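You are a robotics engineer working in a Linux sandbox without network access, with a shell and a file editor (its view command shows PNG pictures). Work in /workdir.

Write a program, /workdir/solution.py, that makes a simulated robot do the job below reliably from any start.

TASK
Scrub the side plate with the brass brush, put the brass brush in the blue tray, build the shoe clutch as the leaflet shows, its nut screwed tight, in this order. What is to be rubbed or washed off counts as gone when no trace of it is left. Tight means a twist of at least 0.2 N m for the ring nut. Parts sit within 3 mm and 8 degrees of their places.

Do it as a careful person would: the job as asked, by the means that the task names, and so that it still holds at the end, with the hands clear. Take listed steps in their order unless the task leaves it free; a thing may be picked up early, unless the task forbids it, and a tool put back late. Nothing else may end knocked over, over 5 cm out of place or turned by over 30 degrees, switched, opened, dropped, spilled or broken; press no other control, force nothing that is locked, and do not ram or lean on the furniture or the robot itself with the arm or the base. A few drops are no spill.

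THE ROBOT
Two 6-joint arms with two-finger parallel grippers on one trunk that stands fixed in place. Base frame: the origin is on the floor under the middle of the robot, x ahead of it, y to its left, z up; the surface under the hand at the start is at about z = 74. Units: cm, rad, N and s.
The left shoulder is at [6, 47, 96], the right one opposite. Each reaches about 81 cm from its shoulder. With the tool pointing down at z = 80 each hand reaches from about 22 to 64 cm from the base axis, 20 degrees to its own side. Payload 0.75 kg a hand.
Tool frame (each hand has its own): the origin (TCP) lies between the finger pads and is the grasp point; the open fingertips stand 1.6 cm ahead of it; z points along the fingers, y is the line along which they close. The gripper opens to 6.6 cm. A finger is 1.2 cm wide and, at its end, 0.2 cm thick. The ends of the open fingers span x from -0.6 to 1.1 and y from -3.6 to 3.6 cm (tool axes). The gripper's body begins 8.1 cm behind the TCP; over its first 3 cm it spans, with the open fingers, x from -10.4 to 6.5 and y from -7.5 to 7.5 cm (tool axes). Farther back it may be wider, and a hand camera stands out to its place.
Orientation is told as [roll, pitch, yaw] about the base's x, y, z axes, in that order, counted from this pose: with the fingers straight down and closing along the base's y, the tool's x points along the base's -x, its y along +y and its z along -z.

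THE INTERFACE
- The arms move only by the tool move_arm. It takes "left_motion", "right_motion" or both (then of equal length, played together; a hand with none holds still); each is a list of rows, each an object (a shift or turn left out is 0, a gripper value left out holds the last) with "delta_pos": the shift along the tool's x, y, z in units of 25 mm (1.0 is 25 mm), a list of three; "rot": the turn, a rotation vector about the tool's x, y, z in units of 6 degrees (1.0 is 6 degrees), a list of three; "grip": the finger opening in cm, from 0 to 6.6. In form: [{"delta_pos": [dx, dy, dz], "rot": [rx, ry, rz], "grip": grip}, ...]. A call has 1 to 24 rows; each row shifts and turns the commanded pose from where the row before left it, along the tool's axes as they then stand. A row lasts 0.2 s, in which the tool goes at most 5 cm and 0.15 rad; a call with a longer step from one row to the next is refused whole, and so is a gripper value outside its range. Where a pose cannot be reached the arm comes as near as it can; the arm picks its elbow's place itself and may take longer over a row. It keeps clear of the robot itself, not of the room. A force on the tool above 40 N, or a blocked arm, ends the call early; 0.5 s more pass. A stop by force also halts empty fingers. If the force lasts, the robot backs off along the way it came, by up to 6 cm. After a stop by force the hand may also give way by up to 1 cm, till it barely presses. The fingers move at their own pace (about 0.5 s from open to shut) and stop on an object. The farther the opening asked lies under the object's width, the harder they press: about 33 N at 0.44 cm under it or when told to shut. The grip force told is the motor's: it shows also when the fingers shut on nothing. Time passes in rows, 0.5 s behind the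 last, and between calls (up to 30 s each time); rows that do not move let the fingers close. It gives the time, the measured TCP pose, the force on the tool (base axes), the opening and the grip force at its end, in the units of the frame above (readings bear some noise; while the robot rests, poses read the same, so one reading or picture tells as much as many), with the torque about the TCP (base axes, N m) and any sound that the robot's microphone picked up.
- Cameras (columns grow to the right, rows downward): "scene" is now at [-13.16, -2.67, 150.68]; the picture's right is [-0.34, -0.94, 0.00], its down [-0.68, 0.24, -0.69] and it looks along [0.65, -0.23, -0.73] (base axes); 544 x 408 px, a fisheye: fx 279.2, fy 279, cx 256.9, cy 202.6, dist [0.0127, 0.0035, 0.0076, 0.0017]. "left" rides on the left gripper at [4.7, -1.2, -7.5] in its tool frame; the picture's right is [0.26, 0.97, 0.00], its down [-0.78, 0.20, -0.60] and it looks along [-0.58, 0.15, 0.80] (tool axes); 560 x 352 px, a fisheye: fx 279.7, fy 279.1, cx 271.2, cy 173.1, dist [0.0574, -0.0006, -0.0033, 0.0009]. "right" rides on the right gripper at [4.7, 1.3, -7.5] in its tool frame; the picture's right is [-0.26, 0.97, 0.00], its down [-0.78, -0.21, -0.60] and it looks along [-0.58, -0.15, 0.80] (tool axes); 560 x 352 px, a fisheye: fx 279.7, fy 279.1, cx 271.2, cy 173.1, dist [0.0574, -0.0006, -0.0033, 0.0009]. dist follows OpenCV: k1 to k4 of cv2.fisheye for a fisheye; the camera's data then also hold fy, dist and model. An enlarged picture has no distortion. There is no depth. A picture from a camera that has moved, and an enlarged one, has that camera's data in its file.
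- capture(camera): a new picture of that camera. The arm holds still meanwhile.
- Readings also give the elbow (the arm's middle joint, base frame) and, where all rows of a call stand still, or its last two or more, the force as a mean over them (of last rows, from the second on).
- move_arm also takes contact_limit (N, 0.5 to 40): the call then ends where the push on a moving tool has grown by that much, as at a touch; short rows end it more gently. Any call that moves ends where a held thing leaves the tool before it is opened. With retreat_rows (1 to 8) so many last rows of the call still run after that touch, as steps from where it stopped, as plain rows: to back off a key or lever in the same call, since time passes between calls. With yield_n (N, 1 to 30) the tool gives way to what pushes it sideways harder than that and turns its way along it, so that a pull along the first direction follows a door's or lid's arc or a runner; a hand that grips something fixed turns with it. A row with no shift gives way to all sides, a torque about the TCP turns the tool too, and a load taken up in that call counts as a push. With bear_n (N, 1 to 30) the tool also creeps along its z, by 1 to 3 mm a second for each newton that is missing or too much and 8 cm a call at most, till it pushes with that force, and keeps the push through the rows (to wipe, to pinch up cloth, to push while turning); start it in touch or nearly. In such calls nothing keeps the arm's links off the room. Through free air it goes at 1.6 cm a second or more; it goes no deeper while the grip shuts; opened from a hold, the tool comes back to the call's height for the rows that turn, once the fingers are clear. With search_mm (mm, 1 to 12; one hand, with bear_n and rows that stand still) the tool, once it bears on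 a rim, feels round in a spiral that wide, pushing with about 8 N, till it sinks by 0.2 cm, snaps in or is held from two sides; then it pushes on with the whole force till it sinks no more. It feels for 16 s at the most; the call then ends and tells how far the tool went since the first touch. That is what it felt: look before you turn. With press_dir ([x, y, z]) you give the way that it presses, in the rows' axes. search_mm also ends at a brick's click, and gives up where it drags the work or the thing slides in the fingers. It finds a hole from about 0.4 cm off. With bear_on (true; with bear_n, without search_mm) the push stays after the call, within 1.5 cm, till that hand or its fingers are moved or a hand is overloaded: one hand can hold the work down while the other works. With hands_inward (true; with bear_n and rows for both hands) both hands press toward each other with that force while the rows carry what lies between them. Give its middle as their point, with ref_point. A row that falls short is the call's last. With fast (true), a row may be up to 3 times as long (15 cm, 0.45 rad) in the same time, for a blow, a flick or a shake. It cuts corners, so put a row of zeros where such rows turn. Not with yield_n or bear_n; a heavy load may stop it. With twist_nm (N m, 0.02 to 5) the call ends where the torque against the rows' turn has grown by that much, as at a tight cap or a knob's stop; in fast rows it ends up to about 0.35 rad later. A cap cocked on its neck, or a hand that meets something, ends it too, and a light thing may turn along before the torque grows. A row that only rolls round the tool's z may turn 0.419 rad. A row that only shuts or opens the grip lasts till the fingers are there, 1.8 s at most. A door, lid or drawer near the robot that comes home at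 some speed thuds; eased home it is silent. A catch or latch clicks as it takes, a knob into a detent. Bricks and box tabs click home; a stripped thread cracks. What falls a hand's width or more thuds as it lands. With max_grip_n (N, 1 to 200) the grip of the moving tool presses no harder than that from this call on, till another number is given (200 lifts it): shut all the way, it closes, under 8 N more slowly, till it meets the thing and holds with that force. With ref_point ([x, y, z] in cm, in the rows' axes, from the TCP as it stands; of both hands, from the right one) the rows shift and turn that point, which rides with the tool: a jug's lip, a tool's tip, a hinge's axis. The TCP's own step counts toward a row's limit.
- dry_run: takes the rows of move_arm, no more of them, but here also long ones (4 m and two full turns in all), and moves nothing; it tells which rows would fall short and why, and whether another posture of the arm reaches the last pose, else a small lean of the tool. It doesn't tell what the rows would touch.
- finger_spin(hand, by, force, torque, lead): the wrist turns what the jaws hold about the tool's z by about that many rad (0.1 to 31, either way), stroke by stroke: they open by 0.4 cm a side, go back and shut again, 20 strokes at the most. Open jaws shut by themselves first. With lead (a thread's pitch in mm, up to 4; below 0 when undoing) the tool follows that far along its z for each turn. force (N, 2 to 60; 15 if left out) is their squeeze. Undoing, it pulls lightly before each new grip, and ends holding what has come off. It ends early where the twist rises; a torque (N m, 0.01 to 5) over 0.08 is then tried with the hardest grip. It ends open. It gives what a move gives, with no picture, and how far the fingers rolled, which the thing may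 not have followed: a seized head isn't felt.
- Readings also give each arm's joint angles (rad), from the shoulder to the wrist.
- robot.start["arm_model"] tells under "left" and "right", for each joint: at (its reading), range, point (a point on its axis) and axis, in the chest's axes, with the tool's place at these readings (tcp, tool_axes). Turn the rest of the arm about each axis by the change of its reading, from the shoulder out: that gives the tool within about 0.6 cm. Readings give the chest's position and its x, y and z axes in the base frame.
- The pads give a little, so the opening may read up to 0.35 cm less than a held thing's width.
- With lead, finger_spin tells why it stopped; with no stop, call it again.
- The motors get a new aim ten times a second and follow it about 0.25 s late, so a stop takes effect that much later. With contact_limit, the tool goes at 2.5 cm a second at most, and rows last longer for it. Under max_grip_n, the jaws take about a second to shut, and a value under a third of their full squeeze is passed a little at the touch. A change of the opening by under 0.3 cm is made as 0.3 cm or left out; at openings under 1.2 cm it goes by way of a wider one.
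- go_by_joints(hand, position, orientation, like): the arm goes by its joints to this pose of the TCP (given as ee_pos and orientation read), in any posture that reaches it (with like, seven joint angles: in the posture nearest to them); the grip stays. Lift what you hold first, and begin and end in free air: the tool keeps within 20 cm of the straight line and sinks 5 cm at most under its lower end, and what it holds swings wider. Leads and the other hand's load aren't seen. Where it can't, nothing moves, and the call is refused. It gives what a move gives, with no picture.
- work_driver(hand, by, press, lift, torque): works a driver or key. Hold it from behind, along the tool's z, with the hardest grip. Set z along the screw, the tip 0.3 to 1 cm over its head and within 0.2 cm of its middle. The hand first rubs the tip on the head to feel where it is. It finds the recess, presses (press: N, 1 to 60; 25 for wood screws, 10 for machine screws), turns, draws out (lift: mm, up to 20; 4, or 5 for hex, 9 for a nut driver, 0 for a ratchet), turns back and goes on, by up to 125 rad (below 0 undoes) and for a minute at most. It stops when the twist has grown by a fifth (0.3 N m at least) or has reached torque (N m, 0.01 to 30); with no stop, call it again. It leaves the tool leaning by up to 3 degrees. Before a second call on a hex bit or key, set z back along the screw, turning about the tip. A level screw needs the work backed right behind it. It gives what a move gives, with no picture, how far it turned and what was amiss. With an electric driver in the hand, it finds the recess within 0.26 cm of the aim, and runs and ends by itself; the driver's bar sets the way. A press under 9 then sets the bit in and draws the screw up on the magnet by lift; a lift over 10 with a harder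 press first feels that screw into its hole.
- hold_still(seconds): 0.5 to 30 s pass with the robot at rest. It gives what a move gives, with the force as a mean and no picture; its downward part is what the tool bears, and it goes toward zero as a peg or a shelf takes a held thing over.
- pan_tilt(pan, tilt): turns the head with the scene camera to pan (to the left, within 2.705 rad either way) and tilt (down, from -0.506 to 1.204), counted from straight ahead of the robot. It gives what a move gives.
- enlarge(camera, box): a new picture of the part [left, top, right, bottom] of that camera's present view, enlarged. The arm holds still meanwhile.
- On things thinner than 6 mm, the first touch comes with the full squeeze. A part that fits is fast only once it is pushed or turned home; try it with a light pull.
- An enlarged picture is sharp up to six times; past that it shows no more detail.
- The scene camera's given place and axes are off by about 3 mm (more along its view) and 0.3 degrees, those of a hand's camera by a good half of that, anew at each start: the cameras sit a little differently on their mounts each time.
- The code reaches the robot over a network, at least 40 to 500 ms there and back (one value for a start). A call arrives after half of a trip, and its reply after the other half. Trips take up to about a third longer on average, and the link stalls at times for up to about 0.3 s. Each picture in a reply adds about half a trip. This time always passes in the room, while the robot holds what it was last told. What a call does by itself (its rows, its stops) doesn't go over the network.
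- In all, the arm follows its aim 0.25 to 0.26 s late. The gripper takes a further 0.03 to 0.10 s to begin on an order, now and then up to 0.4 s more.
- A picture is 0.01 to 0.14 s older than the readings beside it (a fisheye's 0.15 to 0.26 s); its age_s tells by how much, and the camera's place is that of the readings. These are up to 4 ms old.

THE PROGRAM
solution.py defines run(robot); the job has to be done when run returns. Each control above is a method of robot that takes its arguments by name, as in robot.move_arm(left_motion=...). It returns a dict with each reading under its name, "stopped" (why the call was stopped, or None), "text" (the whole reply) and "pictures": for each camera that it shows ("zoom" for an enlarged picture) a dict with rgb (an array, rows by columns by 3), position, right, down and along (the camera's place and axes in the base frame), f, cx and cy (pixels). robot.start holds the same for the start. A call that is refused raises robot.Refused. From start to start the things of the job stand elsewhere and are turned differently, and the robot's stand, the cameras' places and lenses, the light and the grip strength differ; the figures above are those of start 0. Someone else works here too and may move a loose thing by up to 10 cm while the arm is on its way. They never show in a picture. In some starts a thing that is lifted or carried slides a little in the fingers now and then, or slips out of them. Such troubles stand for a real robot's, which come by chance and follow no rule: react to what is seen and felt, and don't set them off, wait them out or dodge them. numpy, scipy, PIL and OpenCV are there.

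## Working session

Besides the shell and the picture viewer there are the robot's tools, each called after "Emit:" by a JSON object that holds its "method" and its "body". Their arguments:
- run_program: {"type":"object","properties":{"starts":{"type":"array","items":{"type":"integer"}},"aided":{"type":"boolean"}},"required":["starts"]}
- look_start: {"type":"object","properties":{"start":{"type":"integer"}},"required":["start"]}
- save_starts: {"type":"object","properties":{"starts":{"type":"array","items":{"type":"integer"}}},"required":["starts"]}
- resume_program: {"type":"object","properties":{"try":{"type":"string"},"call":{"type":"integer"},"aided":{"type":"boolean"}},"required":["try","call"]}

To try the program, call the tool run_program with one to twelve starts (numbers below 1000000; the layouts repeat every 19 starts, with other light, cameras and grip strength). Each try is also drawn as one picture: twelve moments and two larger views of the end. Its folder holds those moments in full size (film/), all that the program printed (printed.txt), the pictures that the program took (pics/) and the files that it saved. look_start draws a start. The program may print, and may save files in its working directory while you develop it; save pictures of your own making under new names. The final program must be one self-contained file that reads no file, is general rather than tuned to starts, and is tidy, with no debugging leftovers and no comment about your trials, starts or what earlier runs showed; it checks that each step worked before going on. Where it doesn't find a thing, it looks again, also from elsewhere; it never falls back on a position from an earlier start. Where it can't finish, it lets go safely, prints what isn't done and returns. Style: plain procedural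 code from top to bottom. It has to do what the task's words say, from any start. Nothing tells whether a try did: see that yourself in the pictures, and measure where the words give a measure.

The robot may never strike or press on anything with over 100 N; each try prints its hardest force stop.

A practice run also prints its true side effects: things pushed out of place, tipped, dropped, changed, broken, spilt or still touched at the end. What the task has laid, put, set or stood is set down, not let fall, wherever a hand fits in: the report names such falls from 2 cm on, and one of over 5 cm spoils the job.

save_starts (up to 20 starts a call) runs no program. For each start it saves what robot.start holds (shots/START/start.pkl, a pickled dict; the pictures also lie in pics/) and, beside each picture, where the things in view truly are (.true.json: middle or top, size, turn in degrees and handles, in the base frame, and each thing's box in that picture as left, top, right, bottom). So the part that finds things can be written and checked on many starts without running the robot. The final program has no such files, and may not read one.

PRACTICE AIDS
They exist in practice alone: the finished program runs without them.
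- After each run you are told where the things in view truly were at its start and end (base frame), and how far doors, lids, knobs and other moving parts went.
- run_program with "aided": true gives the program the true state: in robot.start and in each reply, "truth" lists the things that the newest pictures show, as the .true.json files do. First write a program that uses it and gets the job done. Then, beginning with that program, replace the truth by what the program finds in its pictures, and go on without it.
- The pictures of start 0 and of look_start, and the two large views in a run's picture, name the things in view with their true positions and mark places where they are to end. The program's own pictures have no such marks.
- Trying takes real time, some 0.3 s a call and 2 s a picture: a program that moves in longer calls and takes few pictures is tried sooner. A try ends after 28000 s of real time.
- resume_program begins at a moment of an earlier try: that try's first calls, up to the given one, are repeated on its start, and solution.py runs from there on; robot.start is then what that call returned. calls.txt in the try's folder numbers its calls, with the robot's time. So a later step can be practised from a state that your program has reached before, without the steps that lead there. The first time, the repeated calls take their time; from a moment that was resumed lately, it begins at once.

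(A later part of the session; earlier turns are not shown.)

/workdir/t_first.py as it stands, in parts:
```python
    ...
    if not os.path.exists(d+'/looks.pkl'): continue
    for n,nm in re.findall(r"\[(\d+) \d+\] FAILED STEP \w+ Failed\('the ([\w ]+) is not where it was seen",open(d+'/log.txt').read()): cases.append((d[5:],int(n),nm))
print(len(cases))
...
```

```bash
cd /workdir; for r in 57 60 61 63 64 65 66 67 69 70 72 74; do echo "== $r"; grep -E "FAILED STEP|OK |STOP|> turn_nut|> rusty" runs/016_start$r/log.txt | sed -E 's/ dq .* F / F /; s/FAILED STEP //' | cut -c1-150 | awk '{k=$0; sub(/^\[[0-9 ]*\]/,"",k); if(k!=p) print; p=k}' | grep -v "OK fit_next" | head -24; done
```

```text
== 57
[84 151]    -> rusty_sectors [0 0 0 0 0 0] cpu0.1
[124 243]    -> rusty_sectors [0 0 0 0 0 0] cpu0.2
[124 243] OK scrub_plate
[133 261] OK stow_brush
[336 561] fit_next_part Failed('the plate does not go on')
[634 1099]    -> turn_nut_down 0.2 cpu16.0
[634 1099] OK screw_nut
== 60
[63 124]    -> rusty_sectors [0 0 0 0 0 0] cpu0.1
[104 219]    -> rusty_sectors [0 0 0 0 0 0] cpu0.2
[104 219] OK scrub_plate
[112 233] OK stow_brush
[265 483]   move l 6 to [36.97 25.2  80.61] by [0.  0.  2.5] err [ 0.14 -0.14  0.1 ] F [ 4. -1. -0.] w0.00 e1.67 s-13 tz-0.08 g20.8 STOP
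[265 483] fit_next_part Failed('the plate has slipped out of the left hand')
[549 1038]    -> turn_nut_down 0.27 cpu13.2
[549 1038] OK screw_nut
== 61
[85 156]    -> rusty_sectors [0 0 0 0 0 0] cpu0.2
[129 248] OK scrub_plate
[139 266] OK stow_brush
[158 288] fit_next_part Failed('the shoe 2 is not clear to see in the right hand')
[184 321]   move r 5 to [46.4   3.04 87.83] by [6.44 8.96 8.08] err [-0.01  0.09  0.  ] F [-1. -5. -1.] w0.00 e0.88 s7 tz0.15 g23.6 STOP
[184 321] fit_next_part Failed('the shoe 2 has slipped out of the right hand')
[291 474] fit_next_part Failed('no hand can take the shoe 2 where it is to go')
== 63
[96 179]    -> rusty_sectors [0 0 0 0 0 0] cpu0.1
[137 269]    -> rusty_sectors [0 0 0 0 0 0] cpu0.2
[137 269] OK scrub_plate
[146 288] OK stow_brush
[229 402]   move r 3 to [ 57.85 -10.42  81.46] by [ 0.03  0.   -0.87] err [-0.    0.01  0.89] F [-8. -5.  2.] w2.55 e0.85 s7 tz0.88 g26.0 STOP
[291 484] fit_next_part Failed('the shoe 3 does not go on its second pin')
[292 487]   move l 6 to [59.44 -3.33 83.95] by [0.   0.   2.62] err [-0.18  0.17 -2.47] F [-4.  7.  1.] w2.50 e0.67 s13 tz-0.13 g25.8 STOP
[379 616]   move r 2 to [57.66 -8.24 82.51] by [ 0.89 -0.52 -2.24] err [-0.48  1.06  1.86] F [ 2.  2. -1.] w2.75 e1.12 s6 tz0.20 g21.3 STOP
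[379 616] fit_next_part Failed('the right arm did not get through: stopped in row 3 (right hand): the force on the tool passed its limit at 40 N (the 
[420 674] fit_next_part Failed('the plate lies 0.3 cm beside and 0.1 cm above its seat')
[669 1148]    -> turn_nut_down 0.225 cpu14.8
[669 1148] OK screw_nut
== 64
[81 126]    -> rusty_sectors [1 0 0 0 0 0] cpu0.2
[123 210]    -> rusty_sectors [1 0 0 0 0 0] cpu0.1
[133 228]    -> rusty_sectors [1 0 0 0 0 0] cpu0.2
[163 282] OK scrub_plate
[172 296] OK stow_brush
[295 437] fit_next_part Failed('the shoe 2 does not go on its second pin')
[649 980]    -> turn_nut_down 0.19999999999999998 cpu15.9
[649 980] OK screw_nut
== 65
[63 105]    -> rusty_sectors [0 1 1 0 0 0] cpu0.2
[98 174] scrub_plate Failed('the plate is not where it was seen')
[141 246]    -> rusty_sectors [1 0 1 0 1 1] cpu0.2
[175 317]    -> rusty_sectors [1 0 1 0 1 1] cpu0.1
[204 375]    -> rusty_sectors [1 1 1 0 1 1] cpu0.2
[240 447]    -> rusty_sectors [1 0 1 0 1 1] cpu0.2
[275 520]    -> rusty_sectors [1 0 0 0 0 0] cpu0.1
[275 520] OK scrub_plate
[283 531] OK stow_brush
[293 541] fit_next_part Failed('the shoe 2 is not where it was seen')
[415 676]   move l 6 to [35.79 23.89 79.45] by [0.  0.  2.5] err [-0.17 -0.13 -1.82] F [-4.  2.  0.] w0.00 e1.66 s-13 tz0.00 g18.6 STOP
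[415 676] fit_next_part Failed('the plate has slipped out of the left hand')
[433 699]   move l 6 to [37.97 20.26 79.41] by [0.  0.  2.5] err [ 0.12  0.13 -1.57] F [-2.  1.  0.] w0.00 e2.07 s-16 tz0.13 g18.0 STOP
[433 699] fit_next_part Failed('the plate has slipped out of the left hand')
[449 717] fit_next_part Failed('the fingers shut to 3.7 cm on the plate')
[564 854] fit_next_part Failed('the drum lies so in the hand that its place is out of reach')
[794 1232]    -> turn_nut_down 0.185 cpu17.2
[794 1232] OK screw_nut
== 66
[41 45] scrub_plate Failed('the brush is not clear to see in the left hand')
[123 178]    -> rusty_sectors [0 0 0 0 0 0] cpu0.2
[164 260] OK scrub_plate
[174 276] OK stow_brush
[193 297] fit_next_part Failed('the fingers do not get around the shoe 3')
[205 313]   move r 26 to [31.89 -7.68 81.13] by [  4.17  36.11 -16.92] err [ 0.66 -0.42 -0.27] F [-2. -7.  7.] w4.13 e1.66 s-8 tz-0.11 g0.2 STOP
[205 313] fit_next_part Failed('the right arm did not get through: out of reach')
[226 334] fit_next_part Failed('the fingers do not get around the shoe 3')
[394 523] fit_next_part Failed('the plate lies 0.4 cm beside and 1.0 cm above its seat')
[401 529] fit_next_part Failed('no hand can take the plate where it is to go')
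== 67
[83 129]    -> rusty_sectors [0 0 0 0 0 0] cpu0.2
[121 203]   move l 24 to [37.66 21.14 79.25] by [-0.08 -0.03 -0.4 ] err [ 0.51 -0.39  0.41] F [10. -7. -1.] w1.23 e1.47 s-9 tz0.03 g32.9 STOP
[124 209]    -> rusty_sectors [0 0 0 0 0 0] cpu0.1
[134 229]    -> rusty_sectors [0 0 0 0 0 0] cpu0.2
[134 229] OK scrub_plate
[142 240] OK stow_brush
[566 817]    -> turn_nut_down 0.22000000000000003 cpu15.1
[566 817] OK screw_nut
== 69
[15 24] scrub_plate Failed('the brush is not where it was seen')
[129 238]   move l 24 to [37.86 21.16 79.11] by [-0.35  0.2  -0.4 ] err [ 0.31 -0.34  0.41] F [ 8. -6.  1.] w1.26 e1.56 s-10 tz-0.03 g27.0 STOP
[132 245]    -> rusty_sectors [1 1 1 0 0 0] cpu0.1
[174 344]    -> rusty_sectors [0 0 0 0 0 0] cpu0.1
[198 404] OK scrub_plate
[207 422] OK stow_brush
[587 1114]    -> turn_nut_down 0.33 cpu13.3
[587 1114] OK screw_nut
== 70
[62 118]    -> rusty_sectors [0 0 0 0 0 0] cpu0.1
[79 155] scrub_plate Failed('the plate is not where it was seen')
[111 209] OK scrub_plate
[160 297] scrub_plate Failed('the plate does not lie as it did')
[195 358] OK scrub_plate
[221 394] OK stow_brush
[366 614]   move l 6 to [36.47 21.41 80.37] by [0.  0.  2.5] err [ 0.16 -0.02 -0.58] F [ 5. -3. -1.] w0.00 e1.40 s-9 tz-0.04 g22.5 STOP
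[366 614] fit_next_part Failed('the plate has slipped out of the left hand')
[623 1091]    -> turn_nut_down 0.26 cpu13.2
[623 1091] OK screw_nut
== 72
[79 123]    -> rusty_sectors [0 0 0 0 0 0] cpu0.2
[92 148]   move l 24 to [44.1  23.39 78.87] by [ 0.18  0.02 -0.4 ] err [-0.3  -0.23  0.43] F [-7.  4. -0.] w1.22 e1.48 s-7 tz0.08 g33.1 STOP
[119 201]    -> rusty_sectors [0 0 0 0 0 0] cpu0.2
[129 218]    -> rusty_sectors [0 0 0 0 0 0] cpu0.1
[129 218] OK scrub_plate
[139 235] OK stow_brush
[250 357] fit_next_part Failed('the shoe 3 lies 0.0 cm beside and 1.3 cm above its seat')
[269 380]   move l 3 to [61.23 20.16 85.8 ] by [0.77 3.55 3.49] err [-0.82 -3.43 -3.41] F [-7.  2. -0.] w2.56 e1.25 s4 tz0.21 g33.3 STOP
[269 380] fit_next_part Failed('the left arm did not get through: stopped in row 3 (left hand): the force on the tool passed its limit at 40 N (the re
[270 381]   move l 5 to [60.42 16.72 84.58] by [0.   0.   2.19] err [ 0.    0.02 -2.11] F [ 4. -1. -1.] w2.56 e1.24 s4 tz0.00 g32.5 STOP
[271 382]   move l 5 to [60.42 16.74 84.6 ] by [0.   0.   2.13] err [-0.03  0.02 -2.1 ] F [ 2. -2. -1.] w2.56 e1.24 s4 tz0.03 g32.7 STOP
[272 383]   move l 5 to [60.39 16.76 84.61] by [0.   0.   2.11] err [-0.08  0.09 -2.06] F [ 2. -2. -1.] w2.56 e1.24 s4 tz0.06 g32.8 STOP
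[424 559]   move l 6 to [42.38 30.01 80.79] by [0.  0.  2.5] err [ 0.08 -0.1  -1.44] F [ 3. -0.  1.] w0.00 e1.47 s-9 tz-0.13 g25.3 STOP
[424 559] fit_next_part Failed('the plate has slipped out of the left hand')
[728 1038]    -> turn_nut_down 0.24 cpu15.0
[728 1038] OK screw_nut
== 74
[80 129]    -> rusty_sectors [1 1 0 0 0 0] cpu0.1
[121 214]    -> rusty_sectors [0 0 0 0 0 0] cpu0.2
[137 246] OK scrub_plate
[145 258] OK stow_brush
[155 269] fit_next_part Failed('the shoe 2 is not where it was seen')
[300 451]   move l 6 to [42.28 15.88 80.7 ] by [0.  0.  2.5] err [-0.12  0.02 -0.13] F [-2.  1.  0.] w0.00 e1.10 s-2 tz-0.06 g21.6 STOP
[300 451] fit_next_part Failed('the plate has slipped out of the left hand')
[628 944]    -> turn_nut_down 0.19 cpu19.6
[628 944] OK screw_nut
```

```bash
cd /workdir; grep -c "plate has slipped" runs/01[0-4]*/log.txt | grep -v ":0"; for r in 60 70 72 74; do echo "== $r"; grep -B22 -m1 "take FAILED the plate has slipped" runs/016_start$r/log.txt | sed -E 's/ dq .* F / F /; s/ band.*//' | cut -c1-190 | tail -n 20; done
```

```text
runs/010_start1/log.txt:11
runs/010_start11/log.txt:9
runs/010_start13/log.txt:6
runs/010_start14/log.txt:3
runs/010_start16/log.txt:12
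runs/010_start17/log.txt:20
runs/010_start3/log.txt:25
runs/010_start6/log.txt:35
runs/010_start8/log.txt:15
runs/011_start19/log.txt:2
runs/011_start20/log.txt:1
runs/011_start23/log.txt:1
runs/011_start24/log.txt:5
runs/011_start25/log.txt:6
runs/011_start30/log.txt:3
runs/011_start34/log.txt:3
runs/011_start36/log.txt:2
runs/014_start49/log.txt:3
runs/014_start55/log.txt:2
== 60
[255 462] ===== fit_next_part
[255 462] fit_plate
[255 462] plan_move plate 0.5
[255 462]    -> plan_move left merit 1.39 p27>p28 to [53.98  8.55 86.  ] yaw 120 goal True cpu0.4
[255 462] take left plate
[256 472]   move l 20 to [38.17 27.34 81.97] by [ 10.45 -16.59 -15.86] err [ 0.11  0.34 -0.07] F [-9.  3.  3.] w4.64 e1.66 s-13 tz-0.04 g0.0 
[257 472]     fit plate q0.92 d [ 0.36 -0.58  0.32] r [1.1 0.7 1.3] 3
[257 472]     hand l off [ 0.43 -0.04 -0.18] twist [ 2.5 -1.3 -1.9]
[258 474]   move l 2 to [37.7  25.98 80.01] by [-0.58 -1.7  -1.57] err [ 0.02 -0.03 -0.04] F [-8.  3.  3.] w4.64 e1.65 s-12 tz-0.23 g0.0 
[259 474]     fit plate q0.90 d [-0.01 -0.09  0.07] r [ 0.  -0.1  0.2] 1
[259 474]     hand l off [ 0.43 -0.04 -0.24] twist [ 2.5 -1.3 -1.9]
[260 476]   move l 2 to [36.91 25.23 78.05] by [-0.82 -0.72 -1.85] err [ 0.14 -0.14  0.18] F [ 2. -0.  4.] w4.64 e1.67 s-13 tz-0.23 g0.0 
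[261 476]     fit plate q0.91 d [ 0.03 -0.05  0.02] r [-0.  -0.  -0.3] 1
[261 476]     hand l off [ 0.43 -0.04 -0.27] twist [ 2.5 -1.3 -1.9]
[262 478]   move l 1 to [36.95 25.19 78.05] by [-0.09  0.11 -0.16] err [ 0.01 -0.07  0.05] F [-3.  0.  4.] w4.64 e1.68 s-13 tz-0.02 g0.0 
[263 478]     fit plate q0.91 d [-0.04  0.05 -0.04] r [ 0.2  0.  -0. ] 1
[263 478]     hand l off [ 0.43 -0.04 -0.23] twist [ 2.5 -1.3 -1.9]
[265 483]   ! move_arm stopped in row 7 (left hand): the held thing left the tool; the commanded pose is now the measured one 
[265 483]   move l 6 to [36.97 25.2  80.61] by [0.  0.  2.5] err [ 0.14 -0.14  0.1 ] F [ 4. -1. -0.] w0.00 e1.67 s-13 tz-0.08 g20.8 STOP
[265 483] take FAILED the plate has slipped out of the left hand
== 70
[353 596]   move l 15 to [28. 44. 98.] by [-21.3   37.47  13.07] err [-0.34 -0.2   0.44] F [ 7. -1.  1.] w3.25 e2.04 s-30 tz0.03 g0.0 
[353 596] survey
[358 596]    -> survey {'board': ([47.1, 3.5, 75.2], 0), 'holder': ([52.6, 3.3, 79.2], 0), 'tray': ([53.1, 25.9, 76.1], 0), 'brush': ([52.0, 25.5, 77.2], 5), 'plate': ([36.9, 18.9, 76.7], 1)
[358 596] ===== fit_next_part
[358 596] fit_plate
[358 596] plan_move plate 0.5
[358 596]    -> plan_move left merit 1.39 p27>p28 to [52.6  3.3 86. ] yaw 120 goal True cpu0.4
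[358 596] take left plate
[359 606]   move l 23 to [38.84 22.5  82.01] by [ 10.84 -21.24 -16.64] err [-0.33 -0.05 -0.85] F [-10.   5.   2.] w4.63 e1.32 s-8 tz0.04 g0.0 
[360 606]     fit plate q0.90 d [ 0.26 -0.34  0.48] r [-2.2  1.9 -0.7] 3
[360 606]     hand l off [-1.02  0.18 -0.31] twist [ 3.1  2.6 -0.8]
[361 608]   move l 2 to [37.43 21.6  79.8 ] by [-1.09 -0.85 -1.65] err [ 0.08 -0.06  0.11] F [2. 0. 5.] w4.63 e1.36 s-8 tz-0.13 g0.1 
[362 608]     fit plate q0.91 d [ 0.17  0.02 -0.02] r [ 0.1 -0.2  0.1] 1
[362 608]     hand l off [-1.02  0.18 -0.29] twist [ 3.1  2.6 -0.8]
[363 610]   move l 2 to [36.52 21.39 77.89] by [-0.98 -0.15 -2.04] err [-0.04  0.01 -0.  ] F [ 2. -0.  4.] w4.63 e1.41 s-9 tz-0.07 g0.0 
[364 610]     fit plate q0.92 d [ 0.03  0.02 -0.04] r [0.1 0.  0.1] 1
[364 610]     hand l off [-1.02  0.18 -0.26] twist [ 3.1  2.6 -0.8]
[366 614]   ! move_arm stopped in row 6 (left hand): the held thing left the tool; the commanded pose is now the measured one 
[366 614]   move l 6 to [36.47 21.41 80.37] by [0.  0.  2.5] err [ 0.16 -0.02 -0.58] F [ 5. -3. -1.] w0.00 e1.40 s-9 tz-0.04 g22.5 STOP
[366 614] take FAILED the plate has slipped out of the left hand
== 72
[412 542]    -> plan_move left merit 1.39 p27>p28 to [59.3  13.08 86.  ] yaw 121 goal True cpu0.4
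[412 542] take left plate
[413 549]   move l 19 to [43.97 31.79 82.01] by [ 16.5  -12.23 -15.54] err [ 0.04 -0.42  0.24] F [-9.  3.  3.] w4.61 e1.44 s-9 tz-0.06 g0.2 
[414 549]     fit plate q0.91 d [-0.42 -0.12  1.08] r [-2.4  1.9 -2.9] 3
[414 549]     hand l off [ 0.5  -0.59 -0.3 ] twist [-1.2 -0.7 -2.1]
[415 551]   move l 2 to [42.6  30.41 79.83] by [-1.41 -0.96 -2.14] err [-0.15  0.18 -0.24] F [ 1. -1.  4.] w4.61 e1.47 s-9 tz-0.14 g0.0 
[416 551]     fit plate q0.91 d [-0.04  0.01 -0.06] r [-0.1 -0.   0.2] 1
[416 551]     hand l off [ 0.5  -0.59 -0.23] twist [-1.2 -0.7 -2.1]
[417 552]   move l 2 to [41.69 29.74 77.91] by [-0.76 -0.86 -1.74] err [ 0.02 -0.08  0.09] F [1. 0. 4.] w4.61 e1.50 s-10 tz-0.12 g0.1 
[418 552]     fit plate q0.91 d [ 0.15 -0.02 -0.04] r [0.2 0.  0. ] 1
[418 552]     hand l off [ 0.5  -0.59 -0.19] twist [-1.2 -0.7 -2.1]
[419 554]   move l 1 to [41.84 29.72 77.93] by [ 0.13  0.06 -0.12] err [-0.28  0.2  -0.19] F [-1.  0.  5.] w4.61 e1.50 s-10 tz-0.02 g0.1 
[420 554]     fit plate q0.91 d [0.02 0.04 0.07] r [-0.1  0.1 -0. ] 1
[420 554]     hand l off [ 0.5  -0.59 -0.26] twist [-1.2 -0.7 -2.1]
[421 555]   move l 1 to [41.87 29.76 77.92] by [ 0.31 -0.15  0.26] err [ 0.59 -0.14  0.39] F [ 0.  0. -7.] w4.61 e1.48 s-9 tz0.00 g0.0 
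[422 555]     fit plate q0.91 d [ 0.05 -0.    0.04] r [ 0.  -0.1  0. ] 1
[422 555]     hand l off [ 0.5  -0.59 -0.31] twist [-1.2 -0.7 -2.1]
[424 559]   ! move_arm stopped in row 4 (left hand): the held thing left the tool; the commanded pose is now the measured one 
[424 559]   move l 6 to [42.38 30.01 80.79] by [0.  0.  2.5] err [ 0.08 -0.1  -1.44] F [ 3. -0.  1.] w0.00 e1.47 s-9 tz-0.13 g25.3 STOP
[424 559] take FAILED the plate has slipped out of the left hand
== 74
[287 434]   move l 15 to [28. 44. 98.] by [-31.21  41.26  13.52] err [-0.39 -0.48 -0.01] F [ 8. -1.  0.] w3.24 e2.11 s-30 tz-0.01 g0.2 
[287 434] survey
[292 434]    -> survey {'board': ([53.8, -1.9, 75.2], 0), 'holder': ([59.4, -2.0, 79.2], 0), 'tray': ([59.3, 20.3, 76.1], 0), 'brush': ([59.3, 20.1, 77.2], 7), 'plate': ([43.9, 12.6, 76.8], 
[292 434] ===== fit_next_part
[292 434] fit_plate
[292 434] plan_move plate 0.5
[292 434]    -> plan_move left merit -0.12 p41>p42 to [59.38 -2.02 86.  ] yaw 120 goal True cpu0.7
[292 434] take left plate
[293 443]   move l 23 to [44.62 17.44 81.29] by [ 17.31 -26.   -16.65] err [ 0.28  0.51 -1.03] F [-2.  2.  4.] w4.65 e1.01 s-1 tz-0.20 g0.1 
[294 443]     fit plate q0.94 d [ 0.05  0.5  -0.54] r [4.1 1.1 0.5] 3
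[294 443]     hand l off [0.91 0.23 0.67] twist [ 0.8 -1.4 -1.1]
[295 445]   move l 2 to [43.52 16.78 79.84] by [-1.38 -1.17 -0.97] err [ 0.01 -0.05  0.31] F [17. -8. -7.] w4.65 e1.05 s-2 tz-0.13 g0.1 
[296 445]     fit plate q0.92 d [ 0.01 -0.04  0.09] r [-0.  -0.2 -0.1] 1
[296 445]     hand l off [0.91 0.23 0.58] twist [ 0.8 -1.4 -1.1]
[297 447]   move l 2 to [42.37 15.93 78.14] by [-1.16 -0.8  -1.92] err [-0.01 -0.    0.11] F [1. 0. 4.] w4.65 e1.09 s-2 tz-0.21 g0.1 
[298 447]     fit plate q0.92 d [-0.02 -0.08  0.04] r [-0.1  0.1 -0. ] 1
[298 447]     hand l off [0.91 0.23 0.55] twist [ 0.8 -1.4 -1.1]
[300 451]   ! move_arm stopped in row 7 (left hand): the held thing left the tool; the commanded pose is now the measured one 
[300 451]   move l 6 to [42.28 15.88 80.7 ] by [0.  0.  2.5] err [-0.12  0.02 -0.13] F [-2.  1.  0.] w0.00 e1.10 s-2 tz-0.06 g21.6 STOP
[300 451] take FAILED the plate has slipped out of the left hand
```

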